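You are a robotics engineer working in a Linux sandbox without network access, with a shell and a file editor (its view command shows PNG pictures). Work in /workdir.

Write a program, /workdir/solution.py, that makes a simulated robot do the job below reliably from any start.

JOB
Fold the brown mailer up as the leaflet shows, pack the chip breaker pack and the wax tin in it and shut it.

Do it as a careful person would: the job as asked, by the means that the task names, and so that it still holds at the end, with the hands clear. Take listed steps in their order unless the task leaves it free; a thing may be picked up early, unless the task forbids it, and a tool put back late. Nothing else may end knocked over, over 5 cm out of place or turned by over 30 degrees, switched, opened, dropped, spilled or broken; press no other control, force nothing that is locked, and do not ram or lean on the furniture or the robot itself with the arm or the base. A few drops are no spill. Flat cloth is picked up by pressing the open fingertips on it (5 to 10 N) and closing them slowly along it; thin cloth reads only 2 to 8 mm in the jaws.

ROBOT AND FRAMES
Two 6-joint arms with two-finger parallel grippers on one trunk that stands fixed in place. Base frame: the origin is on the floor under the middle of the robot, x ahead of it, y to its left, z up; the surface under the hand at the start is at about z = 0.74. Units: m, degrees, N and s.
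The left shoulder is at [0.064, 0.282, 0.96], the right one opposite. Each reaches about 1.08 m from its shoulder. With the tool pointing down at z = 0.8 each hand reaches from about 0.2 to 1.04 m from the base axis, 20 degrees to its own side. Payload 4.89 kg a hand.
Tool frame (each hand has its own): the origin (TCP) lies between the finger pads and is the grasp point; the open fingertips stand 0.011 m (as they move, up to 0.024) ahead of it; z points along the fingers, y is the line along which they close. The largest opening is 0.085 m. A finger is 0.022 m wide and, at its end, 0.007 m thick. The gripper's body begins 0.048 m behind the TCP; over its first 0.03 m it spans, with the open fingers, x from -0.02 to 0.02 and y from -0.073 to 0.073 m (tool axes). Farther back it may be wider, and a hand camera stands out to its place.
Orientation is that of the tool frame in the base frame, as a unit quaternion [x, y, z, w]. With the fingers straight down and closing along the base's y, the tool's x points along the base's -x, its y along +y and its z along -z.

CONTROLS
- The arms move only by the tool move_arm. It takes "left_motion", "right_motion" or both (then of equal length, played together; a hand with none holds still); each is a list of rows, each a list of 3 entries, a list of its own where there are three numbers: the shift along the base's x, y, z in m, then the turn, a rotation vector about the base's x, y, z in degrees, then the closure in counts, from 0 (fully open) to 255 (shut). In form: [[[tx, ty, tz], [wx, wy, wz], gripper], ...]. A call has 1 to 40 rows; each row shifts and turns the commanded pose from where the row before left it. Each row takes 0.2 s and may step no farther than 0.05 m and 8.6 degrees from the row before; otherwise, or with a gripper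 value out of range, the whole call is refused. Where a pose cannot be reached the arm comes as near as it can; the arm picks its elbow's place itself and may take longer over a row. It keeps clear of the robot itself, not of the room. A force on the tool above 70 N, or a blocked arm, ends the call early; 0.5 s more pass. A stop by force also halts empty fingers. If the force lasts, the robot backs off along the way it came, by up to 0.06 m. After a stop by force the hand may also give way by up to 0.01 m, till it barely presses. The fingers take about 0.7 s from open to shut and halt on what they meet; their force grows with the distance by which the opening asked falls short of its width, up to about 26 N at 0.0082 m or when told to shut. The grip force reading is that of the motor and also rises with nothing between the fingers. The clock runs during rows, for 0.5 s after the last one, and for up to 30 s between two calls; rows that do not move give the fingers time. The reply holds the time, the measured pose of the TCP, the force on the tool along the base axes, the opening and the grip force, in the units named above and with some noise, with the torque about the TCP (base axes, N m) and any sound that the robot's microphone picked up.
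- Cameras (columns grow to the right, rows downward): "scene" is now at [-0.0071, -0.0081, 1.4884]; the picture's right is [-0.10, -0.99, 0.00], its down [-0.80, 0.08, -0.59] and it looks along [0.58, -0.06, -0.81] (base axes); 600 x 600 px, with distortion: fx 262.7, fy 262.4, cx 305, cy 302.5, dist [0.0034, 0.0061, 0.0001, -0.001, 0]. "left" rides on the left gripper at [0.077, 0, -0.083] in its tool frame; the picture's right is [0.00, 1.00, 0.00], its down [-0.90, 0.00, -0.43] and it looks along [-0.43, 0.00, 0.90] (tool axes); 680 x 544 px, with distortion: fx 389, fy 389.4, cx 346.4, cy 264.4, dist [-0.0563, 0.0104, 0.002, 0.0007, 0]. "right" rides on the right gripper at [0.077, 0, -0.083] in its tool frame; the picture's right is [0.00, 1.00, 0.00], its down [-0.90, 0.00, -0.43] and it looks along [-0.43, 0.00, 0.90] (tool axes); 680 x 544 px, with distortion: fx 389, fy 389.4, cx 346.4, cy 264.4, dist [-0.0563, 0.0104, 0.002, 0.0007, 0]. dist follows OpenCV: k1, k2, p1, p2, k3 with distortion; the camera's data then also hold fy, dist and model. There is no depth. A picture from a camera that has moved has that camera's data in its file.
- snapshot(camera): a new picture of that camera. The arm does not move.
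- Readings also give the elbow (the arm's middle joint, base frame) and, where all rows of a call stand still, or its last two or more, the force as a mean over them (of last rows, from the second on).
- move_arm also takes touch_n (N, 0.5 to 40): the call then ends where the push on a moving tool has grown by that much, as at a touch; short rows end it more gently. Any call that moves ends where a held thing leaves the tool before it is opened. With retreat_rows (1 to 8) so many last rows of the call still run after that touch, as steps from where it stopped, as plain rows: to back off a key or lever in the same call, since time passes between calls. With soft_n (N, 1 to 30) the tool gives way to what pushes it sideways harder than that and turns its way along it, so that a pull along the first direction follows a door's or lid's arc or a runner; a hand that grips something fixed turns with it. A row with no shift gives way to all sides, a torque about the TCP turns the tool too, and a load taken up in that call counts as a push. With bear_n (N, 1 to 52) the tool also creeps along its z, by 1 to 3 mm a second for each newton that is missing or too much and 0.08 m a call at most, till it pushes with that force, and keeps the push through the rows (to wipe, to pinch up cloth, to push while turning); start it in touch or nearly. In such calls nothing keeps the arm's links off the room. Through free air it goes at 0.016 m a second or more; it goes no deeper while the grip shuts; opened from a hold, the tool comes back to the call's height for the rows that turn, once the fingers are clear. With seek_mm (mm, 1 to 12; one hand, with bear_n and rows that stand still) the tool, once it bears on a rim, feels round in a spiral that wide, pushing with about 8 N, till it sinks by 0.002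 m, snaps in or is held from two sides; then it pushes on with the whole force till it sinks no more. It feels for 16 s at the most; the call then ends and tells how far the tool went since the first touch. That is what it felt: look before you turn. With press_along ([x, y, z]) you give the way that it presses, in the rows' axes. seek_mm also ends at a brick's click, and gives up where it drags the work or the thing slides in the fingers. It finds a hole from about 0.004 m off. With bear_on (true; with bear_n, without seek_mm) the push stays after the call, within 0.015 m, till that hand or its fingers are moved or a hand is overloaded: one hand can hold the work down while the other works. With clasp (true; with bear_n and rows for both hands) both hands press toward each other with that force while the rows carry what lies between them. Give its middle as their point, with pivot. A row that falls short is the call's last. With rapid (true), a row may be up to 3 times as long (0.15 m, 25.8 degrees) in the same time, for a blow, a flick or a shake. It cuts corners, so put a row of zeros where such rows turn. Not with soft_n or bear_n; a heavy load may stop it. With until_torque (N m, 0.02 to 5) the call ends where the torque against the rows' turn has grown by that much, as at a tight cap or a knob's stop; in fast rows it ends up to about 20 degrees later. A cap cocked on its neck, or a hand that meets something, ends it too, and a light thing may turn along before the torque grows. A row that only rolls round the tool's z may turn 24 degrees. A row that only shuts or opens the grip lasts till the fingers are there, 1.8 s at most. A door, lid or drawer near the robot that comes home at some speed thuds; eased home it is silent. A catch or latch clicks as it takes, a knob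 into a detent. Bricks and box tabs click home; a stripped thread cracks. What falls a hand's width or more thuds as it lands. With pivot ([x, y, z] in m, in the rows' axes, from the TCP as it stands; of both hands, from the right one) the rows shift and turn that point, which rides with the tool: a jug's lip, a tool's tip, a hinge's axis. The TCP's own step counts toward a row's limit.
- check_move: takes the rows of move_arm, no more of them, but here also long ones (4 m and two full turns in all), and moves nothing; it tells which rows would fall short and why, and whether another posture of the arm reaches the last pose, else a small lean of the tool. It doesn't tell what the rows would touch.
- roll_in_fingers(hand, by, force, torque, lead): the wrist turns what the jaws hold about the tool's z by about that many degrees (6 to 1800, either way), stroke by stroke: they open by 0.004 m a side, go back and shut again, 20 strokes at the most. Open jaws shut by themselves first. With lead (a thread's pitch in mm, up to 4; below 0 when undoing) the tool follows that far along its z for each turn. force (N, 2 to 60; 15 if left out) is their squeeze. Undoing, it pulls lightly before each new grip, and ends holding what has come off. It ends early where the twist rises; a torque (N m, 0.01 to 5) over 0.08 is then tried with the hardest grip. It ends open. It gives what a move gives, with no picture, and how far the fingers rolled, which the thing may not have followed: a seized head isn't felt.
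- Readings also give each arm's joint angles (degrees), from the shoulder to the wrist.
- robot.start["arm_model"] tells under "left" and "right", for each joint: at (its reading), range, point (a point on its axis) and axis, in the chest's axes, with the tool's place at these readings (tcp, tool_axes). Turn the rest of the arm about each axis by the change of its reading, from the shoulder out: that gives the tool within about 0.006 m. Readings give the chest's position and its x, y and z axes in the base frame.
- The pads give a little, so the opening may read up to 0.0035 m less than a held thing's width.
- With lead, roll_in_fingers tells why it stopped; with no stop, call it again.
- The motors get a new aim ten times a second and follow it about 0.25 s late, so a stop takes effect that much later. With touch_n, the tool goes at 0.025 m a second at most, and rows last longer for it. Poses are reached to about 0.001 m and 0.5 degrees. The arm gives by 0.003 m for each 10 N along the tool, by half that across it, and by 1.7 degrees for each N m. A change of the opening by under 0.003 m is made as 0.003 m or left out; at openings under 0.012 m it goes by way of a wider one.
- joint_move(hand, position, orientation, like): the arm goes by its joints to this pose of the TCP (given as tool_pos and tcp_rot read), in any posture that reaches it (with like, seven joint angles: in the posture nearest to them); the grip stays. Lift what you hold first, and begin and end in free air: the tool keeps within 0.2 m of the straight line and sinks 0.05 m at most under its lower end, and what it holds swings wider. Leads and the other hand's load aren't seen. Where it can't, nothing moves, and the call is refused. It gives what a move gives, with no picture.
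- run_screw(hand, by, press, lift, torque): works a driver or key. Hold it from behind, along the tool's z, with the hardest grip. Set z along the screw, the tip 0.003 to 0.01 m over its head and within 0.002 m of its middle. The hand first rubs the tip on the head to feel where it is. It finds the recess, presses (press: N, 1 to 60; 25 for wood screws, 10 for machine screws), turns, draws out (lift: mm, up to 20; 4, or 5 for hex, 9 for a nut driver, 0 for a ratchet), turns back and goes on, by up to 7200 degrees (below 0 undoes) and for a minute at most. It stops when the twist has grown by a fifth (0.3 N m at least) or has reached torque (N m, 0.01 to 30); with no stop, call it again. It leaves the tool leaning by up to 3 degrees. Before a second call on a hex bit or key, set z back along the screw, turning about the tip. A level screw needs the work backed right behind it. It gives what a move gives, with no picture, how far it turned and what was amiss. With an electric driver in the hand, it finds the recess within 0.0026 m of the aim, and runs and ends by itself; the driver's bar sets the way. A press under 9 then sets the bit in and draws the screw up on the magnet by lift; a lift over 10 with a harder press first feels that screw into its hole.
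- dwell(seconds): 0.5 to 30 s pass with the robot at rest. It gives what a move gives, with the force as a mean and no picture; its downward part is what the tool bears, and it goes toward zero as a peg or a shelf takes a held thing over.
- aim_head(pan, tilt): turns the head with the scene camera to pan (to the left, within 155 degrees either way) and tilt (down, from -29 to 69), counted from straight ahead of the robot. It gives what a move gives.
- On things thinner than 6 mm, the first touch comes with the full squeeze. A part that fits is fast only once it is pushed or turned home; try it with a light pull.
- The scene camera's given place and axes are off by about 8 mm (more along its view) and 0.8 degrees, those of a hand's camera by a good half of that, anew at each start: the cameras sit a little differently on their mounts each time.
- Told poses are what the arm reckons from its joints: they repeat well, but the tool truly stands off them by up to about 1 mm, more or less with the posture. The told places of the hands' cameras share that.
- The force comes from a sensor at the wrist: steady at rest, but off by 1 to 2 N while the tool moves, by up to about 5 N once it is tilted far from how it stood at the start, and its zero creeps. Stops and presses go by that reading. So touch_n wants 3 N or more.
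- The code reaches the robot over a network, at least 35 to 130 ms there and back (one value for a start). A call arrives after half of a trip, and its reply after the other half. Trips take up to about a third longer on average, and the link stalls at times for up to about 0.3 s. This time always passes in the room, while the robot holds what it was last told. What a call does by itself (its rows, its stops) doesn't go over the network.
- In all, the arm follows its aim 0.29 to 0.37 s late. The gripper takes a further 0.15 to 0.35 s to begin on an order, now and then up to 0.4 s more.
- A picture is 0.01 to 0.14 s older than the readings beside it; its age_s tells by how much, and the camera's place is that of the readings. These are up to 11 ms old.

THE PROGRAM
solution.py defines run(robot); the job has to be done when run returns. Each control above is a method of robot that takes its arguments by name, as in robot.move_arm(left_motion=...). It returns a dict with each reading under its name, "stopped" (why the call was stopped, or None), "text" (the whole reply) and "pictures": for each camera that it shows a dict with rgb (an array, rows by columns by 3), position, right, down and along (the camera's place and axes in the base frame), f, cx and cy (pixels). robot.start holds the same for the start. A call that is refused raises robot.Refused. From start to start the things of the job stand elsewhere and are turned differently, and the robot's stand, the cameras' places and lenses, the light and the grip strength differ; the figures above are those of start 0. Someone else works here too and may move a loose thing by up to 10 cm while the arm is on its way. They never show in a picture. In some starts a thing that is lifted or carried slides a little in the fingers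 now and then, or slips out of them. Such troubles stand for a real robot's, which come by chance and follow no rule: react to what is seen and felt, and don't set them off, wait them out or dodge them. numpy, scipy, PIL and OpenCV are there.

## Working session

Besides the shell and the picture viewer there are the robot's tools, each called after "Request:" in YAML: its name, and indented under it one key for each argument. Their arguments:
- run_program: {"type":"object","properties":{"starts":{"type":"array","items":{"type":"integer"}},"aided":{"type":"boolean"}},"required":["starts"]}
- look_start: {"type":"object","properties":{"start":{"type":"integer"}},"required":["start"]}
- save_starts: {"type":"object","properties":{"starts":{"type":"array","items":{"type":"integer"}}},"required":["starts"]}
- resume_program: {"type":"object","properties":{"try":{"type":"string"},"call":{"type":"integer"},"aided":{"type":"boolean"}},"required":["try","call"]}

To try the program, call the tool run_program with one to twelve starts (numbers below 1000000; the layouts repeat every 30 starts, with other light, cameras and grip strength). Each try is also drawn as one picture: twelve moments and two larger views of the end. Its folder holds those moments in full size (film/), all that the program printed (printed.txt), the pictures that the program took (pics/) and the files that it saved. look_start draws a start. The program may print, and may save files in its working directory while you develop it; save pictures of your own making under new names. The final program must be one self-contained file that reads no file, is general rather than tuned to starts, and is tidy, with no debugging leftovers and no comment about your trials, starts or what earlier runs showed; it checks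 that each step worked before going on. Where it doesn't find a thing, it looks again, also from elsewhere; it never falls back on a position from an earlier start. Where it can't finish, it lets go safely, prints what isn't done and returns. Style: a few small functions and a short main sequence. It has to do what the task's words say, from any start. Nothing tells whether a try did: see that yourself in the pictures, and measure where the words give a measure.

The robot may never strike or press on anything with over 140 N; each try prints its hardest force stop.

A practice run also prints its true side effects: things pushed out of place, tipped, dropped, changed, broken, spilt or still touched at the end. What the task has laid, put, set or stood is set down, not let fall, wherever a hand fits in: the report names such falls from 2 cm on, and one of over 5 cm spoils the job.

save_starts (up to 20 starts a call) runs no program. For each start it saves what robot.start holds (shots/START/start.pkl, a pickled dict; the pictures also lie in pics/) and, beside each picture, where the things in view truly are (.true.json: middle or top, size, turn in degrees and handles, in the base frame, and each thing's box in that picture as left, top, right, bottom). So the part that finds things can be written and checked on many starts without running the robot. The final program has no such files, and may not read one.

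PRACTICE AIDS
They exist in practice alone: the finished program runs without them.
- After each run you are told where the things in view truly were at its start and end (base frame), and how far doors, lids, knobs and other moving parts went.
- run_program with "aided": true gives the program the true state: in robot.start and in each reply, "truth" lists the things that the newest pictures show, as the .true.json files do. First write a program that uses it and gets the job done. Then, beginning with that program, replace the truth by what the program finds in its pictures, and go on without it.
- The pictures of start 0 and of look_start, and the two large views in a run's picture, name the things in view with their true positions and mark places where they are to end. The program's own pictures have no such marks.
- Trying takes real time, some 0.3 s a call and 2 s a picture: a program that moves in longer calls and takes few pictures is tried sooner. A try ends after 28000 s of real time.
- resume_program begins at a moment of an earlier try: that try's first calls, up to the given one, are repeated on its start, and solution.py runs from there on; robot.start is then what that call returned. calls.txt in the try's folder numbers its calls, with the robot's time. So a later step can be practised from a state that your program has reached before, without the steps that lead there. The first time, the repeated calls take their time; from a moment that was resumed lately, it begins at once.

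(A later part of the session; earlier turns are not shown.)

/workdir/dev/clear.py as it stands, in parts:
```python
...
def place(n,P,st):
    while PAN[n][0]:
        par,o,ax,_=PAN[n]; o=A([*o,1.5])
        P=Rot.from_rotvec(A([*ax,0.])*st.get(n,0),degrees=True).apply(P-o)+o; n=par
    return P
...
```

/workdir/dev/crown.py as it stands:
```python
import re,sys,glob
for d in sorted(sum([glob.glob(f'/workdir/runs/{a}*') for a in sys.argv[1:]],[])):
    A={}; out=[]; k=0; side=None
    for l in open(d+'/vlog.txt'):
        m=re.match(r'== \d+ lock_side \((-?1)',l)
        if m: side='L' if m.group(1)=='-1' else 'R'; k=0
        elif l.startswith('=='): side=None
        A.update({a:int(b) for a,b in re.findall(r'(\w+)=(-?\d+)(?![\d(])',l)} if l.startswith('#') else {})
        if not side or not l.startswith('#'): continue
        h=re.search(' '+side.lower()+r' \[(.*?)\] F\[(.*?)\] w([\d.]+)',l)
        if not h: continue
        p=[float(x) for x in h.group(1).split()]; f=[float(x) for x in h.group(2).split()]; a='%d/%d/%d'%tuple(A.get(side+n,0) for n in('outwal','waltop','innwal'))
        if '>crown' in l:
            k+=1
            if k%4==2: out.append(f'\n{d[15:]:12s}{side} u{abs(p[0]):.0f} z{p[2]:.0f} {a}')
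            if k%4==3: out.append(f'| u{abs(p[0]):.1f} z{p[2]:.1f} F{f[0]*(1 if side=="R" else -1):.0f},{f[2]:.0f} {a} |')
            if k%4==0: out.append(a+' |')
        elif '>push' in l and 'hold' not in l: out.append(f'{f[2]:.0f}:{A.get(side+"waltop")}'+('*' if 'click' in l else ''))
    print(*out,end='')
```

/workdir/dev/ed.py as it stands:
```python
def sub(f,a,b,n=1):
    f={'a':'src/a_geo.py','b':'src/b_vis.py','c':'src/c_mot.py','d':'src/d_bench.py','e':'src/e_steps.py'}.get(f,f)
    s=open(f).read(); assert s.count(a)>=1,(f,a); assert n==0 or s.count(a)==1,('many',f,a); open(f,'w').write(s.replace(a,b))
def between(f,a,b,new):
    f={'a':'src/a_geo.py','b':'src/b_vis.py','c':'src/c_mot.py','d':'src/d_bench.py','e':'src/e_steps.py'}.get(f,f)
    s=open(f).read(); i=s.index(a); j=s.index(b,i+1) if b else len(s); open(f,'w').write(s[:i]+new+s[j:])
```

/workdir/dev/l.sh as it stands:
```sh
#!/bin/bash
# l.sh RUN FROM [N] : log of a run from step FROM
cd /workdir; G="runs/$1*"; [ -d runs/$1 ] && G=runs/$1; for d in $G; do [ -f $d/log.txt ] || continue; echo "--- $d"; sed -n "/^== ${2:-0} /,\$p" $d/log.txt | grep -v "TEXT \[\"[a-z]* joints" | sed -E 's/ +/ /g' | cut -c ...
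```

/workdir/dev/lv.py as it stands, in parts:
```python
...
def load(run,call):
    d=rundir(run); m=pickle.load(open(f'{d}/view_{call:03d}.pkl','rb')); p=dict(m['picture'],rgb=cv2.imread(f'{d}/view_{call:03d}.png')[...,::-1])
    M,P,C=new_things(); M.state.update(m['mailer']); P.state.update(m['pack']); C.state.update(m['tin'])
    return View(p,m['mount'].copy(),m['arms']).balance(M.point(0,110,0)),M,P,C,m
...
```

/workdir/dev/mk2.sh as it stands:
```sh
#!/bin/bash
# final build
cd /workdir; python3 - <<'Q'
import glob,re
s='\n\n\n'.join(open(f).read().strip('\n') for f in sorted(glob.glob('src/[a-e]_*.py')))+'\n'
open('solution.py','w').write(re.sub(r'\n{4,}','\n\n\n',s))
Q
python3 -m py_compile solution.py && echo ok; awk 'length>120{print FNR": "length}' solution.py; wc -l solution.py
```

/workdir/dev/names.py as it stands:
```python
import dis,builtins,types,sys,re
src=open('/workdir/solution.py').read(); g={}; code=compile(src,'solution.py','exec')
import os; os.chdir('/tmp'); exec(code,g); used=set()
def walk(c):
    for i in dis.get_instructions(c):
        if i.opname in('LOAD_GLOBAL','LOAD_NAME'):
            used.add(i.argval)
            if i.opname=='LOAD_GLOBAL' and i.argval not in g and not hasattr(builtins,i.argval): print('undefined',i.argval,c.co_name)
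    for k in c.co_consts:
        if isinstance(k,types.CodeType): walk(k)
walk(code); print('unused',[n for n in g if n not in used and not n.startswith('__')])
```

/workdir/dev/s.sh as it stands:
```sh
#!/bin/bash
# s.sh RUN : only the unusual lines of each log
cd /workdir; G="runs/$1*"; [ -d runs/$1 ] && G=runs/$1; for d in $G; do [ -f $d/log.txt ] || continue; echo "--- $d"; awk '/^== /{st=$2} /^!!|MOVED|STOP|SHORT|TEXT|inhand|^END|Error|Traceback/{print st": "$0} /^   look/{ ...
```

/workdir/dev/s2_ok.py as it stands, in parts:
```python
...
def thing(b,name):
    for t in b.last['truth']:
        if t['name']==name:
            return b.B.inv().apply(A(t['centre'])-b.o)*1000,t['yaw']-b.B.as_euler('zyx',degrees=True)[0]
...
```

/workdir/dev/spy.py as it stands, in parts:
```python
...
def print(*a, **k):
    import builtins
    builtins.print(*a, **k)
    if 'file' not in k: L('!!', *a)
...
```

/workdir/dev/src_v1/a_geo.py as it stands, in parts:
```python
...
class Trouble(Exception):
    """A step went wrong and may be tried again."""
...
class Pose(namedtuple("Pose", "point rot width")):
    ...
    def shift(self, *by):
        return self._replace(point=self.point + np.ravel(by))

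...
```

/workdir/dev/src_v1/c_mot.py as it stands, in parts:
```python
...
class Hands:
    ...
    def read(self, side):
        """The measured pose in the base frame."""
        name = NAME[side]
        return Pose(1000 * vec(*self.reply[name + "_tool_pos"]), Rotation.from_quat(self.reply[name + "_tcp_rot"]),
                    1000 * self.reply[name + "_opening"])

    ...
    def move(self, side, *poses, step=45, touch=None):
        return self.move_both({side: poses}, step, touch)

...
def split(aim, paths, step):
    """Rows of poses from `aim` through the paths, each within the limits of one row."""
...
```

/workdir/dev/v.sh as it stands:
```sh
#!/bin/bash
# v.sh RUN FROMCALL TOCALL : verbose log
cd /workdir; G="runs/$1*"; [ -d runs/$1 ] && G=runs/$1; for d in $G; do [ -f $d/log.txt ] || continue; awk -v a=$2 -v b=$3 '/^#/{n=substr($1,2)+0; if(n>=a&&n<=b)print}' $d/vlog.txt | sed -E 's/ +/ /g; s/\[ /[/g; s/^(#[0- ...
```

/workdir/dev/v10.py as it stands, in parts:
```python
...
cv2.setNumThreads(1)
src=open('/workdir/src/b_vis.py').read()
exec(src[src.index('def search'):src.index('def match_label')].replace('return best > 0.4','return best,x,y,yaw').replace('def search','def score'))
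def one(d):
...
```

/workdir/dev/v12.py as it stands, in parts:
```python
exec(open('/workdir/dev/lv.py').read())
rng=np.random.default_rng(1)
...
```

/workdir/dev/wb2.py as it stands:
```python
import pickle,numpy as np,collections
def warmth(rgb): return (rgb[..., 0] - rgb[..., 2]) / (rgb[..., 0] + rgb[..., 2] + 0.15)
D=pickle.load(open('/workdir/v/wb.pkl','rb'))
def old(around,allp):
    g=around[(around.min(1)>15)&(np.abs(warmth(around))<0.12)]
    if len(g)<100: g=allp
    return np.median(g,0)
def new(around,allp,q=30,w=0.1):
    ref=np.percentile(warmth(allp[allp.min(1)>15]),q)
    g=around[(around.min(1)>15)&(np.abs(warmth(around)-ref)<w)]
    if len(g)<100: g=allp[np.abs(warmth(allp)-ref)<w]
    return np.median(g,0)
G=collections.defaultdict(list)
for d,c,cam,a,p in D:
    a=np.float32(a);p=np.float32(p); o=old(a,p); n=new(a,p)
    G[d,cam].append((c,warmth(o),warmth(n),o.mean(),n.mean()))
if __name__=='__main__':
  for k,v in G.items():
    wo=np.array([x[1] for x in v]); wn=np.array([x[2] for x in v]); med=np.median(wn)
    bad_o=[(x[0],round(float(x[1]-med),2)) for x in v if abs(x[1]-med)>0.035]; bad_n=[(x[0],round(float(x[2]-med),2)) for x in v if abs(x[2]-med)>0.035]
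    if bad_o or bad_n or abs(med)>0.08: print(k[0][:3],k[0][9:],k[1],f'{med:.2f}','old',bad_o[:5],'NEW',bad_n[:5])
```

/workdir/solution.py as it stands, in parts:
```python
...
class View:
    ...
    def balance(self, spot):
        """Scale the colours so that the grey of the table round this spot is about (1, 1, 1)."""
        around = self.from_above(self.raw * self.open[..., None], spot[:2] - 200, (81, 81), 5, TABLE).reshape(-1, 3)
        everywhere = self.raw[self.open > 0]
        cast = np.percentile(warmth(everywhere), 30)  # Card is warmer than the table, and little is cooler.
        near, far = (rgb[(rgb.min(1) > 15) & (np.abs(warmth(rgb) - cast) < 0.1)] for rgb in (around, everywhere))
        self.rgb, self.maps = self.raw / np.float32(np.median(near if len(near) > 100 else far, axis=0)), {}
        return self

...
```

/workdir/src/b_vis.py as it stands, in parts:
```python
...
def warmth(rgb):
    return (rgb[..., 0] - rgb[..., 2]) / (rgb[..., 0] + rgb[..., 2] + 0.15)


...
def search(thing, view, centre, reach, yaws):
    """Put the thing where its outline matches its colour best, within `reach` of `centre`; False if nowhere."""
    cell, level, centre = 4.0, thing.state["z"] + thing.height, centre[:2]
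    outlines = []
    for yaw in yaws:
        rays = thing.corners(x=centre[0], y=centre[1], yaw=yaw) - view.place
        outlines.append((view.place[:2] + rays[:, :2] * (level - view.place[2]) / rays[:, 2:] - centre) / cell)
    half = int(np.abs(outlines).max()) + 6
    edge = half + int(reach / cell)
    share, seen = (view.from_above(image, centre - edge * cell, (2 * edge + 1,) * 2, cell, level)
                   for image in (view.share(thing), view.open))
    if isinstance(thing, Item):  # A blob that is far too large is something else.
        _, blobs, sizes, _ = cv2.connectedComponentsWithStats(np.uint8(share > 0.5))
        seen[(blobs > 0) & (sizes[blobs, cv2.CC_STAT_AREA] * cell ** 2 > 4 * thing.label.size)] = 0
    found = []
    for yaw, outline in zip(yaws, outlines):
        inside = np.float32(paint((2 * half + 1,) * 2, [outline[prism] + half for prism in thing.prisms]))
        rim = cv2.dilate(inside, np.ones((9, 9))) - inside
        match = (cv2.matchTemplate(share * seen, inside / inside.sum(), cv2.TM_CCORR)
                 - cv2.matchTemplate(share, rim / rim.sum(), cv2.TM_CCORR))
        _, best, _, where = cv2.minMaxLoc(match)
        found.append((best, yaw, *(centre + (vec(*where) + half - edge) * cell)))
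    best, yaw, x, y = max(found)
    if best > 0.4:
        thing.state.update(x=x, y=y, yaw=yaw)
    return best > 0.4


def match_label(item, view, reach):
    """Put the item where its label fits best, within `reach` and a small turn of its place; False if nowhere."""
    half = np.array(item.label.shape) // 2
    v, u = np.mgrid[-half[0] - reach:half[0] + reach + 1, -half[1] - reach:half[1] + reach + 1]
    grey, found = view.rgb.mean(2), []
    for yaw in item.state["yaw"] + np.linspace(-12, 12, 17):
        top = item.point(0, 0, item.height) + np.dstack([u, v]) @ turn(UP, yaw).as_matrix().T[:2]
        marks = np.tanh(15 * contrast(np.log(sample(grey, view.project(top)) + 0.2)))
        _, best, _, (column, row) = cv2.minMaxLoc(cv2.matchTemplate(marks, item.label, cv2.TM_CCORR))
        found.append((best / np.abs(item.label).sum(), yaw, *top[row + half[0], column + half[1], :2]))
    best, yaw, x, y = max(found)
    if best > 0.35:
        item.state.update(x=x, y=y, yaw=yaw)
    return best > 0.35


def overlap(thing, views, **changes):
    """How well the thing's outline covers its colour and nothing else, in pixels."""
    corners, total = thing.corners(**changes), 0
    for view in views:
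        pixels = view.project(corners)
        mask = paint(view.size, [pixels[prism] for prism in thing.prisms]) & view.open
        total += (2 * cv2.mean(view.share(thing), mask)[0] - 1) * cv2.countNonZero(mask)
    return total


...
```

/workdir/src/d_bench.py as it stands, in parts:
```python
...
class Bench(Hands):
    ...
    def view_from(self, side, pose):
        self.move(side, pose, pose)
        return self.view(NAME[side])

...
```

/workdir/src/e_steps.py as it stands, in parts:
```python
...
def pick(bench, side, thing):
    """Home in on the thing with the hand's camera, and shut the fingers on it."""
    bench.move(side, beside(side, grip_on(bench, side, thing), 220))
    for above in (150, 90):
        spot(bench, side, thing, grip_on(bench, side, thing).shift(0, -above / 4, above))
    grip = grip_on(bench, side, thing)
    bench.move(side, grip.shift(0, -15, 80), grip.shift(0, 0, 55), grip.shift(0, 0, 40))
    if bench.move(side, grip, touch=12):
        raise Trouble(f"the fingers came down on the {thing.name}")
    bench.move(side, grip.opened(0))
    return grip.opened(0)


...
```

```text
truly, at the start (base frame, m): brown mailer middle [0.315, 0.067, 0.741], turned -68.0 degrees; chip breaker pack middle [0.484, 0.421, 0.748], turned -109.0 degrees; brown mailer inside top [0.318, 0.068, 0.743], turned -68.0 degrees; wax tin middle [0.549, -0.082, 0.748], turned 166.0 degrees; brown mailer right lid wing middle [0.509, 0.028, 0.741], turned to 0.0 degrees (shut 90.0, open 0.0); brown mailer right back ear middle [0.435, -0.013, 0.741], turned to 0.0 degrees (shut 90.0, open 0.0); short lattice strip middle [0.453, 0.557, 0.75], turned -2.0 degrees; brown mailer right inner wall middle [0.387, -0.112, 0.741], turned to 0.0 degrees (shut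 90.0, open 0.0); brown mailer right wall top middle [0.375, -0.082, 0.741], turned to 0.0 degrees (shut 90.0, open 0.0); short lattice strip middle [0.457, 0.603, 0.75], turned -1.0 degrees; brown mailer right outer wall middle [0.362, -0.052, 0.741], turned to -0.0 degrees (shut 90.0, open 0.0); brown mailer lid middle [0.468, 0.129, 0.741], turned to -0.0 degrees (shut 90.0, open 0.0); brown mailer tuck flap middle [0.541, 0.158, 0.741], turned to -0.0 degrees (shut 90.0, open 0.0); brown mailer back wall middle [0.392, 0.098, 0.741], turned to -0.0 degrees (shut 90.0, open 0.0); brown mailer left lid wing middle [0.428, 0.229, 0.741], turned to 0.0 degrees (shut 90.0, open 0.0); mailer leaflet middle [0.764, 0.177, 0.873], turned -87.0 degrees
truly, at the end (base frame, m): brown mailer middle [0.468, 0.122, 0.741], turned -118.0 degrees; chip breaker pack middle [0.469, 0.123, 0.751], turned -118.0 degrees; brown mailer inside top [0.472, 0.121, 0.743], turned -118.0 degrees; wax tin middle [0.472, 0.125, 0.767], turned 166.0 degrees; brown mailer right wall top middle [0.424, 0.038, 0.8], turned to 92.3 degrees (shut 90.0, open 0.0); brown mailer left wall top middle [0.512, 0.207, 0.8], turned to 90.6 degrees (shut 90.0, open 0.0); brown mailer right outer wall middle [0.423, 0.035, 0.771], turned to 89.5 degrees (shut 90.0, open 0.0); brown mailer right lid wing middle [0.43, 0.048, 0.777], turned to 98.6 degrees (shut 90.0, open 0.0); brown mailer left outer wall middle [0.514, 0.21, 0.771], turned to 89.5 degrees (shut 90.0, open 0.0); brown mailer left lid wing middle [0.508, 0.196, 0.777], turned to 98.2 degrees (shut 90.0, open 0.0); brown mailer right inner wall middle [0.426, 0.041, 0.771], turned to 87.0 degrees (shut 90.0, open 0.0); brown mailer right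 back ear middle [0.45, 0.024, 0.769], turned to 89.5 degrees (shut 90.0, open 0.0); brown mailer left inner wall middle [0.51, 0.203, 0.771], turned to 88.7 degrees (shut 90.0, open 0.0); brown mailer right front ear middle [0.397, 0.052, 0.77], turned to 89.5 degrees (shut 90.0, open 0.0); mailer leaflet middle [0.764, 0.177, 0.873], turned -87.0 degrees; brown mailer lid middle [0.468, 0.122, 0.798], turned to 91.3 degrees (shut 90.0, open 0.0)
truly, parts that move: brown mailer right lid wing turns from 90 (shut) to 0 (open) degrees: 0 at the start, -0.7 to 165.8 on the way, 98.6 at the end; brown mailer right back ear turns from 90 (shut) to 0 (open) degrees: 0 at the start, -1.1 to 153.6 on the way, 89.5 at the end; brown mailer right inner wall turns from 90 (shut) to 0 (open) degrees: 0 at the start, -0.1 to 110.1 on the way, 87 at the end; brown mailer right wall top turns from 90 (shut) to 0 (open) degrees: 0 at the start, 0 to 95.2 on the way, 92.3 at the end; brown mailer right outer wall turns from 90 (shut) to 0 (open) degrees: -0 at the start, -0.1 to 90.5 on the way, 89.5 at the end; brown mailer lid turns from 90 (shut) to 0 (open) degrees: -0 at the start, -6.8 to 91.3 on the way, 91.3 at the end; brown mailer tuck flap turns from 90 (shut) to 0 (open) degrees: -0 at the start, -0 to 113.5 on the way, 88.3 at the end; brown mailer back wall turns from 90 (shut) to 0 (open) degrees: -0 at the start, -0 to 135.2 on the way, 91.2 at the end
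The mailer is folded, packed and shut.

start 1019: the program ran to its end; ended at 870 s after 383 calls; force stops 0; side effects: none; picture: runs/056_start1019/film.png
truly, at the start (base frame, m): brown mailer middle [0.437, -0.038, 0.741], turned -77.0 degrees; chip breaker pack middle [0.587, 0.218, 0.748], turned 131.0 degrees; brown mailer inside top [0.441, -0.037, 0.743], turned -77.0 degrees; wax tin middle [0.562, -0.329, 0.748], turned 16.0 degrees; brown mailer left lid wing middle [0.573, 0.106, 0.741], turned to 0.0 degrees (shut 90.0, open 0.0); brown mailer left back ear middle [0.489, 0.097, 0.741], turned to 0.0 degrees (shut 90.0, open 0.0); short lattice strip middle [0.553, 0.357, 0.75], turned -2.0 degrees; brown mailer right inner wall middle [0.482, -0.226, 0.741], turned to 0.0 degrees (shut 90.0, open 0.0); brown mailer left inner wall middle [0.392, 0.15, 0.741], turned to 0.0 degrees (shut 90.0, open 0.0); brown mailer lid middle [0.598, 0.001, 0.741], turned to -0.0 degrees (shut 90.0, open 0.0); brown mailer right wall top middle [0.474, -0.194, 0.741], turned to 0.0 degrees (shut 90.0, open 0.0); brown mailer left wall top middle [0.4, 0.119, 0.741], turned to 0.0 degrees (shut 90.0, open 0.0); brown mailer tuck flap middle [0.674, 0.019, 0.741], turned to -0.0 degrees (shut 90.0, open 0.0); brown mailer left outer wall middle [0.407, 0.087, 0.741], turned to -0.0 degrees (shut 90.0, open 0.0); short lattice strip middle [0.557, 0.403, 0.75], turned -1.0 degrees; brown mailer right back ear middle [0.544, -0.134, 0.741], turned to 0.0 degrees (shut 90.0, open 0.0)
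truly, at the end (base frame, m): brown mailer middle [0.472, -0.061, 0.741], turned -87.0 degrees; chip breaker pack middle [0.476, -0.066, 0.751], turned 94.0 degrees; brown mailer inside top [0.476, -0.061, 0.743], turned -87.0 degrees; wax tin middle [0.477, -0.06, 0.767], turned 16.0 degrees; brown mailer left wall top middle [0.467, 0.034, 0.801], turned to 86.5 degrees (shut 90.0, open 0.0); brown mailer right wall top middle [0.477, -0.156, 0.8], turned to 92.9 degrees (shut 90.0, open 0.0); brown mailer right outer wall middle [0.477, -0.159, 0.771], turned to 89.5 degrees (shut 90.0, open 0.0); brown mailer right lid wing middle [0.477, -0.145, 0.777], turned to 97.2 degrees (shut 90.0, open 0.0); brown mailer left outer wall middle [0.467, 0.037, 0.771], turned to 89.5 degrees (shut 90.0, open 0.0); brown mailer left lid wing middle [0.468, 0.023, 0.777], turned to 98.4 degrees (shut 90.0, open 0.0); brown mailer left inner wall middle [0.467, 0.03, 0.772], turned to 92.8 degrees (shut 90.0, open 0.0); brown mailer right inner wall middle [0.477, -0.152, 0.771], turned to 86.4 degrees (shut 90.0, open 0.0); brown mailer right back ear middle [0.507, -0.154, 0.769], turned to 89.5 degrees (shut 90.0, open 0.0); brown mailer right front ear middle [0.447, -0.158, 0.77], turned to 89.5 degrees (shut 90.0, open 0.0); brown mailer lid middle [0.472, -0.061, 0.799], turned to 90.7 degrees (shut 90.0, open 0.0); brown mailer back wall middle [0.525, -0.058, 0.771], turned to 91.2 degrees (shut 90.0, open 0.0)
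truly, parts that move: brown mailer left lid wing turns from 90 (shut) to 0 (open) degrees: 0 at the start, 0 to 165.5 on the way, 98.4 at the end; brown mailer left back ear turns from 90 (shut) to 0 (open) degrees: 0 at the start, -1 to 153.7 on the way, 89.5 at the end; brown mailer right inner wall turns from 90 (shut) to 0 (open) degrees: 0 at the start, -0.1 to 111.7 on the way, 86.4 at the end; brown mailer left inner wall turns from 90 (shut) to 0 (open) degrees: 0 at the start, 0 to 119.2 on the way, 92.8 at the end; brown mailer lid turns from 90 (shut) to 0 (open) degrees: -0 at the start, -7.2 to 90.7 on the way, 90.7 at the end; brown mailer right wall top turns from 90 (shut) to 0 (open) degrees: 0 at the start, -0.1 to 96.6 on the way, 92.9 at the end; brown mailer left wall top turns from 90 (shut) to 0 (open) degrees: 0 at the start, 0 to 92.9 on the way, 86.5 at the end; brown mailer tuck flap turns from 90 (shut) to 0 (open) degrees: -0 at the start, -0 to 113 on the way, 88.9 at the end
The mailer is folded, packed and shut.

start 34: the program ran to its end; ended at 965 s after 419 calls; force stops 0; side effects: none; picture: runs/056_start34/film.png
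truly, at the start (base frame, m): brown mailer middle [0.357, 0.01, 0.741], turned -108.0 degrees; chip breaker pack middle [0.507, 0.306, 0.748], turned 119.0 degrees; brown mailer inside top [0.361, 0.009, 0.743], turned -108.0 degrees; wax tin middle [0.394, -0.211, 0.748], turned 60.0 degrees; brown mailer right lid wing middle [0.481, -0.144, 0.741], turned to 0.0 degrees (shut 90.0, open 0.0); brown mailer tuck flap middle [0.588, -0.065, 0.741], turned to -0.0 degrees (shut 90.0, open 0.0); mailer leaflet middle [0.736, -0.025, 0.873], turned -83.0 degrees; brown mailer lid middle [0.514, -0.041, 0.741], turned to -0.0 degrees (shut 90.0, open 0.0); brown mailer right back ear middle [0.398, -0.128, 0.741], turned to 0.0 degrees (shut 90.0, open 0.0); brown mailer left inner wall middle [0.417, 0.194, 0.741], turned to 0.0 degrees (shut 90.0, open 0.0); brown mailer left wall top middle [0.407, 0.163, 0.741], turned to 0.0 degrees (shut 90.0, open 0.0); brown mailer left back ear middle [0.472, 0.098, 0.741], turned to 0.0 degrees (shut 90.0, open 0.0); brown mailer back wall middle [0.436, -0.016, 0.741], turned to -0.0 degrees (shut 90.0, open 0.0); brown mailer left outer wall middle [0.397, 0.132, 0.741], turned to -0.0 degrees (shut 90.0, open 0.0); brown mailer left lid wing middle [0.548, 0.062, 0.741], turned to 0.0 degrees (shut 90.0, open 0.0); short lattice strip middle [0.453, 0.407, 0.75], turned -2.0 degrees
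truly, at the end (base frame, m): brown mailer middle [0.415, 0.0, 0.741], turned -93.0 degrees; chip breaker pack middle [0.416, -0.001, 0.751], turned 87.0 degrees; brown mailer inside top [0.419, 0.0, 0.743], turned -93.0 degrees; wax tin middle [0.42, 0.003, 0.767], turned 61.0 degrees; brown mailer right wall top middle [0.409, -0.095, 0.8], turned to 92.1 degrees (shut 90.0, open 0.0); brown mailer left wall top middle [0.42, 0.095, 0.8], turned to 90.6 degrees (shut 90.0, open 0.0); brown mailer right lid wing middle [0.41, -0.084, 0.778], turned to 97.6 degrees (shut 90.0, open 0.0); brown mailer right outer wall middle [0.409, -0.098, 0.771], turned to 89.5 degrees (shut 90.0, open 0.0); brown mailer left lid wing middle [0.42, 0.084, 0.778], turned to 99.3 degrees (shut 90.0, open 0.0); brown mailer left outer wall middle [0.42, 0.099, 0.771], turned to 89.5 degrees (shut 90.0, open 0.0); brown mailer right inner wall middle [0.409, -0.091, 0.771], turned to 87.2 degrees (shut 90.0, open 0.0); brown mailer left inner wall middle [0.42, 0.092, 0.771], turned to 88.7 degrees (shut 90.0, open 0.0); brown mailer right back ear middle [0.439, -0.096, 0.769], turned to 89.5 degrees (shut 90.0, open 0.0); brown mailer right front ear middle [0.379, -0.093, 0.77], turned to 89.5 degrees (shut 90.0, open 0.0); brown mailer lid middle [0.415, 0.0, 0.799], turned to 90.2 degrees (shut 90.0, open 0.0); brown mailer back wall middle [0.468, -0.003, 0.771], turned to 91.2 degrees (shut 90.0, open 0.0)
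truly, parts that move: brown mailer right lid wing turns from 90 (shut) to 0 (open) degrees: 0 at the start, -1.3 to 164.4 on the way, 97.6 at the end; brown mailer tuck flap turns from 90 (shut) to 0 (open) degrees: -0 at the start, -0 to 110.1 on the way, 89.4 at the end; brown mailer lid turns from 90 (shut) to 0 (open) degrees: -0 at the start, -7.8 to 90.2 on the way, 90.2 at the end; brown mailer right back ear turns from 90 (shut) to 0 (open) degrees: 0 at the start, -1.2 to 152.4 on the way, 89.5 at the end; brown mailer left inner wall turns from 90 (shut) to 0 (open) degrees: 0 at the start, 0 to 118.3 on the way, 88.7 at the end; brown mailer left wall top turns from 90 (shut) to 0 (open) degrees: 0 at the start, 0 to 98.1 on the way, 90.6 at the end; brown mailer left back ear turns from 90 (shut) to 0 (open) degrees: 0 at the start, -1.2 to 155.6 on the way, 90.4 at the end; brown mailer back wall turns from 90 (shut) to 0 (open) degrees: -0 at the start, -0.1 to 135.3 on the way, 91.2 at the end
The mailer is folded, packed and shut.

start 40: the program ran to its end; ended at 869 s after 388 calls; force stops 0; side effects: none; picture: runs/056_start40/film.png
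truly, at the start (base frame, m): brown mailer middle [0.552, -0.039, 0.741], turned -74.0 degrees; chip breaker pack middle [0.744, 0.272, 0.748], turned -16.0 degrees; brown mailer inside top [0.556, -0.038, 0.743], turned -74.0 degrees; wax tin middle [0.76, -0.294, 0.748], turned 123.0 degrees; brown mailer left lid wing middle [0.682, 0.112, 0.741], turned to 0.0 degrees (shut 90.0, open 0.0); brown mailer left back ear middle [0.598, 0.098, 0.741], turned to 0.0 degrees (shut 90.0, open 0.0); walnut brace middle [0.548, 0.407, 0.75], turned 2.0 degrees; brown mailer left inner wall middle [0.499, 0.147, 0.741], turned to 0.0 degrees (shut 90.0, open 0.0); short lattice strip middle [0.703, 0.407, 0.75], turned -2.0 degrees; brown mailer right inner wall middle [0.606, -0.224, 0.741], turned to 0.0 degrees (shut 90.0, open 0.0); brown mailer left wall top middle [0.508, 0.116, 0.741], turned to 0.0 degrees (shut 90.0, open 0.0); brown mailer right wall top middle [0.597, -0.193, 0.741], turned to 0.0 degrees (shut 90.0, open 0.0); brown mailer left outer wall middle [0.517, 0.084, 0.741], turned to -0.0 degrees (shut 90.0, open 0.0); brown mailer right outer wall middle [0.588, -0.162, 0.741], turned to -0.0 degrees (shut 90.0, open 0.0); walnut brace middle [0.545, 0.453, 0.75], turned 1.0 degrees; short lattice strip middle [0.707, 0.453, 0.75], turned -1.0 degrees
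truly, at the end (base frame, m): brown mailer middle [0.588, -0.055, 0.741], turned -85.0 degrees; chip breaker pack middle [0.592, -0.057, 0.751], turned -85.0 degrees; brown mailer inside top [0.592, -0.054, 0.743], turned -85.0 degrees; wax tin middle [0.591, -0.053, 0.767], turned 124.0 degrees; brown mailer right wall top middle [0.597, -0.15, 0.8], turned to 91.3 degrees (shut 90.0, open 0.0); brown mailer left wall top middle [0.579, 0.04, 0.801], turned to 87.2 degrees (shut 90.0, open 0.0); brown mailer right outer wall middle [0.598, -0.153, 0.771], turned to 89.5 degrees (shut 90.0, open 0.0); brown mailer right lid wing middle [0.597, -0.138, 0.777], turned to 98.2 degrees (shut 90.0, open 0.0); brown mailer right inner wall middle [0.597, -0.146, 0.771], turned to 88.0 degrees (shut 90.0, open 0.0); brown mailer left outer wall middle [0.579, 0.043, 0.771], turned to 89.5 degrees (shut 90.0, open 0.0); brown mailer left lid wing middle [0.581, 0.029, 0.777], turned to 98.3 degrees (shut 90.0, open 0.0); brown mailer right back ear middle [0.627, -0.147, 0.769], turned to 89.5 degrees (shut 90.0, open 0.0); brown mailer left inner wall middle [0.58, 0.036, 0.772], turned to 92.0 degrees (shut 90.0, open 0.0); brown mailer right front ear middle [0.567, -0.152, 0.77], turned to 89.5 degrees (shut 90.0, open 0.0); brown mailer left front ear middle [0.549, 0.037, 0.77], turned to 89.5 degrees (shut 90.0, open 0.0); brown mailer lid middle [0.589, -0.055, 0.798], turned to 91.2 degrees (shut 90.0, open 0.0)
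truly, parts that move: brown mailer left lid wing turns from 90 (shut) to 0 (open) degrees: 0 at the start, 0 to 166.4 on the way, 98.3 at the end; brown mailer left back ear turns from 90 (shut) to 0 (open) degrees: 0 at the start, -1.2 to 154 on the way, 89.5 at the end; brown mailer left inner wall turns from 90 (shut) to 0 (open) degrees: 0 at the start, 0 to 119.7 on the way, 92 at the end; brown mailer right inner wall turns from 90 (shut) to 0 (open) degrees: 0 at the start, 0 to 119.3 on the way, 88 at the end; brown mailer left wall top turns from 90 (shut) to 0 (open) degrees: 0 at the start, 0 to 92.5 on the way, 87.2 at the end; brown mailer right wall top turns from 90 (shut) to 0 (open) degrees: 0 at the start, -0.1 to 96.8 on the way, 91.3 at the end; brown mailer left outer wall turns from 90 (shut) to 0 (open) degrees: -0 at the start, -0.1 to 90.5 on the way, 89.5 at the end; brown mailer right outer wall turns from 90 (shut) to 0 (open) degrees: -0 at the start, -0.1 to 90.5 on the way, 89.5 at the end
The mailer is folded, packed and shut.
```

```bash
cd /workdir; W=150 dev/s.sh 056 | grep -v "inhand\|left the tool lock_side\|left the tool shut_lid\|END\|folded, packed"; dev/l.sh 056_start1004 15 14; dev/l.sh 056_start1005 0 12; python3 dev/crown.py 056 2>&1 | tail -30
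```

```text
--- runs/056_start1001
--- runs/056_start1004
15: MOVED #282 chip breaker pack by [-59. 11. 0.] yaw 3.0 tilt 0 pack_breakers:1213>pack:1201>pick:1106
15: MOVED #283 chip breaker pack by [-10. 1. 7.] yaw 1.0 tilt 17 pack_breakers:1213>pack:1201>pick:1107
15: !! pack_breakers: the chip breaker pack is not well held
--- runs/056_start1005
--- runs/056_start1007
15: MOVED #297 chip breaker pack by [ 0. 0. -12.] yaw -1.0 tilt 0 pack_breakers:1213>pack:1208>let_go:1121
--- runs/056_start1008
--- runs/056_start1014
--- runs/056_start1018
1: MOVED #10 chip breaker pack by [18. -1. 0.] yaw 0.0 tilt 0 make_room:745>slide:728
1: MOVED #11 chip breaker pack by [35. 0. 0.] yaw -1.0 tilt 0 make_room:745>slide:730>press:779
--- runs/056_start1019
--- runs/056_start34
15: MOVED #315 chip breaker pack by [ 1. 0. -12.] yaw 0.0 tilt 0 pack_breakers:1213>pack:1208>let_go:1121
--- runs/056_start40
5: look r #65 err [ 0.4 -0.2 0.1] [0.66] 
--- runs/056_start42
--- runs/056_start995
--- runs/056_start1004
== 15 pack_breakers () #269 t=671
 look r #271 err [-1.3 0.2 0.2] [0.98] 
 look l #276 err [-1. 0.3 0. ] [0.96] 
 label chip breaker pack #279 ok True err [0.1 0.3] -0 z 8 :1086>match_label:1435
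 label chip breaker pack #281 ok True err [0.6 1.2] -0 z 8 :1086>match_label:1435
 MOVED #282 chip breaker pack by [-59. 11. 0.] yaw 3.0 tilt 0 pack_breakers:1213>pack:1201>pick:1106
 MOVED #283 chip breaker pack by [-10. 1. 7.] yaw 1.0 tilt 17 pack_breakers:1213>pack:1201>pick:1107
!! pack_breakers: the chip breaker pack is not well held
 fit chip breaker pack #289 err [ 1.5 -0.2] -2 z 8 agree 0.95 >side_of:1074>find:673
 look r #291 err [-1.1 0.2 0.2] [0.98] 
 look l #297 err [-0.7 0.4 0.1] [0.95] 
 label chip breaker pack #300 ok True err [0.7 1.9] 0 z 8 :1086>match_label:1435
 label chip breaker pack #302 ok True err [0.7 1.9] 0 z 8 :1086>match_label:1435
 inhand #306 chip breaker pack [-2.2 -0.2 15.4] tilt 0
--- runs/056_start1005
== 0 calibrate_head () #0 t=0
 fit #2 at [436.8 -11.9 -87.6] err [36.8 -6.9 0.4] agree 0.96
 fit #5 at [401.6 -8.6 -88.2] err [ 1.2 -3.3 -0.6] agree 0.23
 fit #5 at [401.6 -8.6 -88.2] err [ 1.2 -3.3 -0.6] agree 1.00 [-1.4 -8.9 5.7 -1.5 0.1 0.3]
== 1 make_room () #7 t=8
 fit #9 at [401.6 -8.6 -88.2] err [ 1.6 -3.6 -0.2] agree 1.00
 MOVED #17 brown mailer by [-20. 6. 0.] yaw -4.0 tilt 0 make_room:745>slide:733
 fit #20 at [380.2 -1.6 -92.3] err [ 1.2 -2.6 -0.3] agree 0.99
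 MOVED #29 brown mailer by [-13. 1. 0.] yaw -3.0 tilt 0 make_room:745>slide:733
 fit #32 at [365.8 -0.5 -95.2] err [ 0.8 -2.5 -0.2] agree 1.00
== 2 calibrate_hands () #34 t=56
 fit #43 at [362.6 3.5 -94.4] err [-2.4 1.5 0.4] agree 0.40

56_start1001L u105 z72 90/4/28 | u91.8 z61.1 F0,33 90/94/28 | 90/55/28 | 34:81* 38:84 
56_start1001R u106 z72 90/5/28 | u92.7 z61.4 F0,34 90/95/26 | 90/56/26 | 36:82* 37:82
56_start1004L u106 z72 90/1/26 | u92.6 z61.4 F1,34 90/93/26 | 90/54/26 | 37:71 44:82* 
56_start1004R u106 z72 90/4/26 | u93.6 z61.2 F1,37 90/95/26 | 90/57/26 | 40:69 47:82*
56_start1005L u106 z71 90/1/26 | u92.7 z60.9 F1,36 90/95/26 | 90/56/26 | 31:81* 31:83 
56_start1005R u105 z72 90/3/27 | u91.8 z60.7 F0,33 90/95/27 | 90/56/27 | 23:82* 34:82
56_start1007L u106 z72 89/1/27 | u94.3 z60.9 F0,33 89/97/27 | 89/56/27 | 22:82* 22:82 
56_start1007R u105 z72 90/4/26 | u91.8 z60.6 F0,32 90/94/26 | 90/55/26 | 26:81* 26:81
56_start1008L u105 z72 90/4/27 | u93.5 z60.8 F1,34 88/97/27 | 88/56/27 | 26:81* 26:81 
56_start1008R u105 z72 90/5/29 | u90.9 z61.2 F1,34 90/94/27 | 90/55/27 | 26:82* 27:82
56_start1014L u105 z72 90/4/25 | u93.2 z61.4 F-0,37 90/90/25 | 90/53/25 | 19:82* 27:82 
56_start1014R u106 z71 90/4/28 | u91.1 z61.3 F1,28 90/94/28 | 90/55/28 | 22:82* 23:82
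56_start1018L u105 z73 90/4/27 | u92.3 z61.1 F-1,26 90/94/27 | 90/55/27 | 34:68 41:82* 
56_start1018R u105 z73 90/4/27 | u92.9 z61.5 F1,29 90/96/27 | 90/56/27 | 37:66 42:82*
56_start1019L u105 z73 90/1/26 | u91.9 z61.3 F1,30 90/92/26 | 90/54/26 | 34:60 40:83* 
56_start1019R u106 z72 90/1/28 | u92.9 z61.0 F1,33 90/96/28 | 90/56/28 | 34:80* 35:83
56_start34  L u106 z72 90/4/28 | u92.2 z61.6 F0,36 90/95/28 | 90/57/28 | 39:67 50:83* 
56_start34  R u105 z72 90/5/27 | u91.7 z60.9 F0,32 90/94/25 | 90/55/25 | 39:80* 43:80
56_start40  L u105 z72 90/4/26 | u92.2 z61.2 F1,27 90/92/26 | 90/54/26 | 32:60 51:82* 
56_start40  R u105 z72 90/4/28 | u92.2 z61.0 F-0,30 90/96/28 | 90/56/28 | 38:60 49:81*
56_start42  L u105 z72 90/4/26 | u91.5 z60.9 F-0,34 90/95/26 | 90/55/26 | 34:82* 35:86 
56_start42  R u105 z72 90/3/26 | u92.7 z60.9 F0,33 90/94/26 | 90/55/26 | 30:81* 38:83
56_start995 L u106 z72 90/1/26 | u94.6 z61.7 F0,36 90/95/26 | 90/56/26 | 28:82* 29:83 
56_start995 R u106 z71 90/5/27 | u91.8 z61.0 F4,33 90/94/27 | 90/55/27 | 25:81* 25:84
```

View /workdir/runs/056_start1005/film.png

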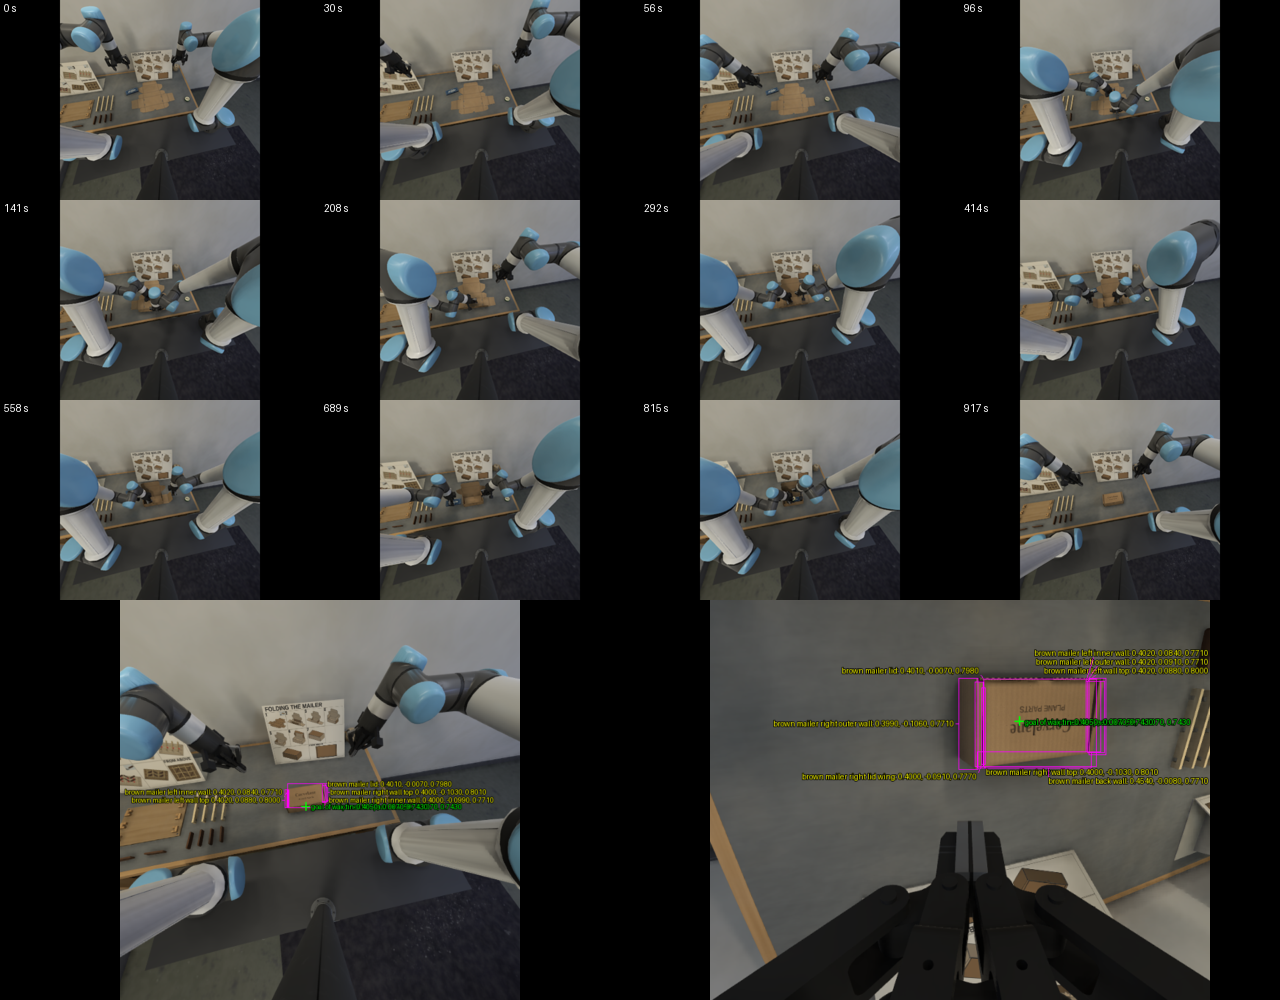

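```bash
cd /workdir && grep -H "MOVED.*\(pack\|tin\) by" runs/04[6-9]*/log.txt runs/05*/log.txt | grep -v "carry\|put_down\|let_go\|slide\|centre" | sed -E 's/ +/ /g; s#runs/##; s#/log.txt:##' | cut -c1-170; dev/v.sh 056_start1004 277 286 | cut -c1-200; grep -n "MOVED" runs/056_start1018/log.txt | head -5 | cut -c1-150
```

```text
049_start12 MOVED #285 chip breaker pack by [29. 21. 0.] yaw 0.0 tilt 0 pack_breakers:1181>pack:1169>pick:1078
049_start12 MOVED #286 chip breaker pack by [48. 35. 0.] yaw 0.0 tilt 0 pack_breakers:1181>pack:1169>pick:1079
050_start21 MOVED #335 chip breaker pack by [12. 0. 0.] yaw -2.0 tilt 1 pack_breakers:1187>pack:1175>pick:1084
050_start21 MOVED #337 chip breaker pack by [ -4. -35. -24.] yaw 1.0 tilt 32 withdraw:698
050_start26 MOVED #265 chip breaker pack by [-58. 13. 0.] yaw -6.0 tilt 0 pack_breakers:1187>pack:1175>pick:1083
050_start26 MOVED #266 chip breaker pack by [-26. 6. 0.] yaw 0.0 tilt 0 pack_breakers:1187>pack:1175>pick:1084
056_start1004 MOVED #282 chip breaker pack by [-59. 11. 0.] yaw 3.0 tilt 0 pack_breakers:1213>pack:1201>pick:1106
056_start1004 MOVED #283 chip breaker pack by [-10. 1. 7.] yaw 1.0 tilt 17 pack_breakers:1213>pack:1201>pick:1107
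#277 1213>pack:1201>pick:1102 r [93.1 -4.8 62.1] F[4.7 -5.7 29. ] w0.0 l [-251. 90.6 206.8] F[-1.8 -0.4 -0.3] w78.8 
#278 1213>pack:1201>pick:1104>spot:1081>view_from:653 r [93. -4.7 62.1] F[4.3 -5.7 28.8] w0.0 l [-401.3 53.5 160.5] F[-1.3 -0.3 -0.4] w78.8 
#280 1213>pack:1201>pick:1104>spot:1081>view_from:653 r [93. -4.6 62.1] F[3.9 -5.3 29.1] w0.0 l [-402.9 67.1 100.1] F[-1.2 0.2 0.1] w78.8 
#282 1213>pack:1201>pick:1106 r [93. -4.5 62.1] F[3.7 -5.5 29.3] w0.0 l [-404. 90.6 50.1] F[-0.9 -0.7 0. ] w78.8 
#283 1213>pack:1201>pick:1107 r [93. -4.4 62.1] F[3.8 -5. 29.1] w0.0 l [-404.2 91. 14.1] F[-3.4 0.6 6.8] w79.9 
#284 1213>pack:1201>pick:1109 r [92.9 -4.3 62.1] F[3.6 -4.3 28.6] w0.0 l [-403.4 90.3 0.2] F[-1.3 0.2 1.9] w0.0 
#285 1213>pack:1203>lay_in:1162>carry:1459>carry:1114 r [92.9 -4.3 62.1] F[3.2 -4.3 28.8] w0.0 l [-403.9 80.6 79.3] F[-0.9 0.4 -0.5] w0.0 
#286 704 r [92.8 -4. 62.1] F[2.9 -3.4 28.3] w0.0 l [-201.1 11.2 279.7] F[-0.8 -0.7 0.3] w0.0 
7:   MOVED #10 chip breaker pack by [18. -1.  0.] yaw 0.0 tilt 0 make_room:745>slide:728
8:   MOVED #11 chip breaker pack by [35.  0.  0.] yaw -1.0 tilt 0 make_room:745>slide:730>press:779
9:   MOVED #19 brown mailer by [-57. -63.   1.] yaw 9.0 tilt 0 make_room:745>slide:733
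20:   MOVED #46 wax tin by [ 124. -165.   60.] yaw 0.0 tilt 0 clear_away:1148>put_down:1130
21:   MOVED #47 wax tin by [  0.  -1. -59.] yaw 0.0 tilt 0 clear_away:1148>put_down:1131
```

```bash
cd /workdir && python3 - <<'E'
exec(open('dev/ed.py').read())
sub('e','''    """Home in on the thing with the hand's camera, and shut the fingers on it."""''','''    """Home in on the thing with the hand's camera, see that it is still there, and shut the fingers on it."""''')
sub('e','''    bench.move(side, grip.shift(0, -15, 80), grip.shift(0, 0, 55), grip.shift(0, 0, 40))
''','''    bench.move(side, grip.shift(0, -15, 80), grip.shift(0, 0, 55))
    if not match_label(thing, bench.view_from(side, grip.shift(0, 0, 40)), 8):
        raise Trouble(f"the {thing.name} has been moved")
''')
E
cat > dev/wb3.py <<'E'
exec(open('/workdir/dev/wb2.py').read().split("G=collections")[0])
R=collections.defaultdict(list)
for d,c,cam,a,p in D:
    a=np.float32(a);p=np.float32(p); cast=np.percentile(warmth(p),30)
    near=a[(a.min(1)>15)&(np.abs(warmth(a)-cast)<.1)]; far=p[(p.min(1)>15)&(np.abs(warmth(p)-cast)<.1)]
    g=np.median(near if len(near)>100 else far,0); R[cam=='scene'].append((float(warmth(g)-cast),float(warmth(g)-warmth(new(a,p))),d,c,len(near)))
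for k,v in R.items():
    x=np.array([r[0] for r in v]); y=np.array([r[1] for r in v]); print('head' if k else 'hand',np.percentile(x,[0,1,50,99,100]).round(3),np.percentile(y,[0,1,50,99,100]).round(3),sorted(v)[-2:])
E
python3 dev/wb3.py
cat > dev/v13.py <<'E'
exec(open('/workdir/dev/lv.py').read())
import re,os
src=open('/workdir/src/b_vis.py').read()
exec(src[src.index('def match_label'):src.index('def overlap')].replace('return best > 0.35','return best').replace('def match_label','def score'))
import collections; R=collections.defaultdict(list)
for d in sorted(glob.glob('/workdir/runs/056*')):
    for n,c,z in re.findall(r'label (\w+).* #(\d+) ok True .* z (\d+)',open(d+'/log.txt').read()):
        v,M,P,C,m=load(os.path.basename(d),int(c)); th=P if n=='chip' else C; T=m['T']['chip breaker pack' if n=='chip' else 'wax tin']
        th.state.update(x=1000*T['centre'][0],y=1000*T['centre'][1],z=1000*T['centre'][2]-8,yaw=T['yaw'])
        R[n,round((v.place[2]-th.state['z'])/30)*30].append(round(float(score(th,v,8)),2))
for k in sorted(R): print(k,sorted(R[k]))
E
python3 dev/v13.py
```

```text
head [0.004 0.007 0.038 0.068 0.069] [-0.001 -0.001  0.     0.     0.001] [(0.06885852664709091, 0.0, '048_start5', '013', 2156), (0.0690494030714035, -0.00010619312524795532, '050_start15', '002', 2370)]
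hand [-0.066 -0.021  0.016  0.05   0.078] [-0.001 -0.     0.     0.001  0.007] [(0.069463811814785, 0.0, '054_start39', '292', 529), (0.07829787582159042, 0.001377694308757782, '054_start40', '296', 794)]
('chip', 90) [0.69, 0.69, 0.72, 0.76]
('chip', 120) [0.65, 0.7, 0.71, 0.71, 0.72, 0.74, 0.75, 0.75]
('chip', 180) [0.69, 0.71, 0.74, 0.78, 0.8]
('chip', 210) [0.65, 0.67, 0.68, 0.69, 0.71, 0.72, 0.73, 0.73, 0.74, 0.74, 0.75, 0.76, 0.76, 0.78, 0.78, 0.78, 0.78, 0.79, 0.79, 0.8]
('chip', 240) [0.66, 0.74, 0.79, 0.8]
('chip', 270) [0.59, 0.61, 0.64, 0.64, 0.67, 0.72, 0.73, 0.76, 0.78]
('wax', 120) [0.79, 0.79, 0.8, 0.81, 0.81, 0.82, 0.83, 0.83, 0.83, 0.83, 0.84, 0.84]
('wax', 180) [0.57, 0.63, 0.67, 0.69, 0.7, 0.72, 0.73, 0.73, 0.74, 0.74, 0.74, 0.77]
('wax', 210) [0.55, 0.65, 0.73, 0.74, 0.75, 0.76, 0.76, 0.76, 0.78, 0.78, 0.79, 0.79, 0.79, 0.79]
('wax', 270) [0.46, 0.55, 0.58, 0.61, 0.7, 0.71, 0.71, 0.72, 0.72, 0.74, 0.74, 0.75, 0.76, 0.77]
```

```bash
cd /workdir && python3 - <<'E'
exec(open('dev/ed.py').read())
sub('b','np.abs(warmth(rgb) - cast) < 0.1)','np.abs(warmth(rgb) - cast) < 0.14)')
E
sed -i 's/cast)<.1)/cast)<.14)/g' dev/wb3.py; python3 dev/wb3.py | cut -c1-90; dev/mk2.sh; python3 dev/names.py; cp solution.py dev/final_v3.py; rm -rf dev/src_v3; cp -r src dev/src_v3
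```

```text
head [0.008 0.012 0.041 0.078 0.088] [-0.003 -0.002  0.003  0.021  0.03 ] [(0.081014581024
hand [-0.079 -0.028  0.017  0.051  0.083] [-0.079 -0.009  0.001  0.006  0.08 ] [(0.0802520
ok
1343 solution.py
unused ['run']
```

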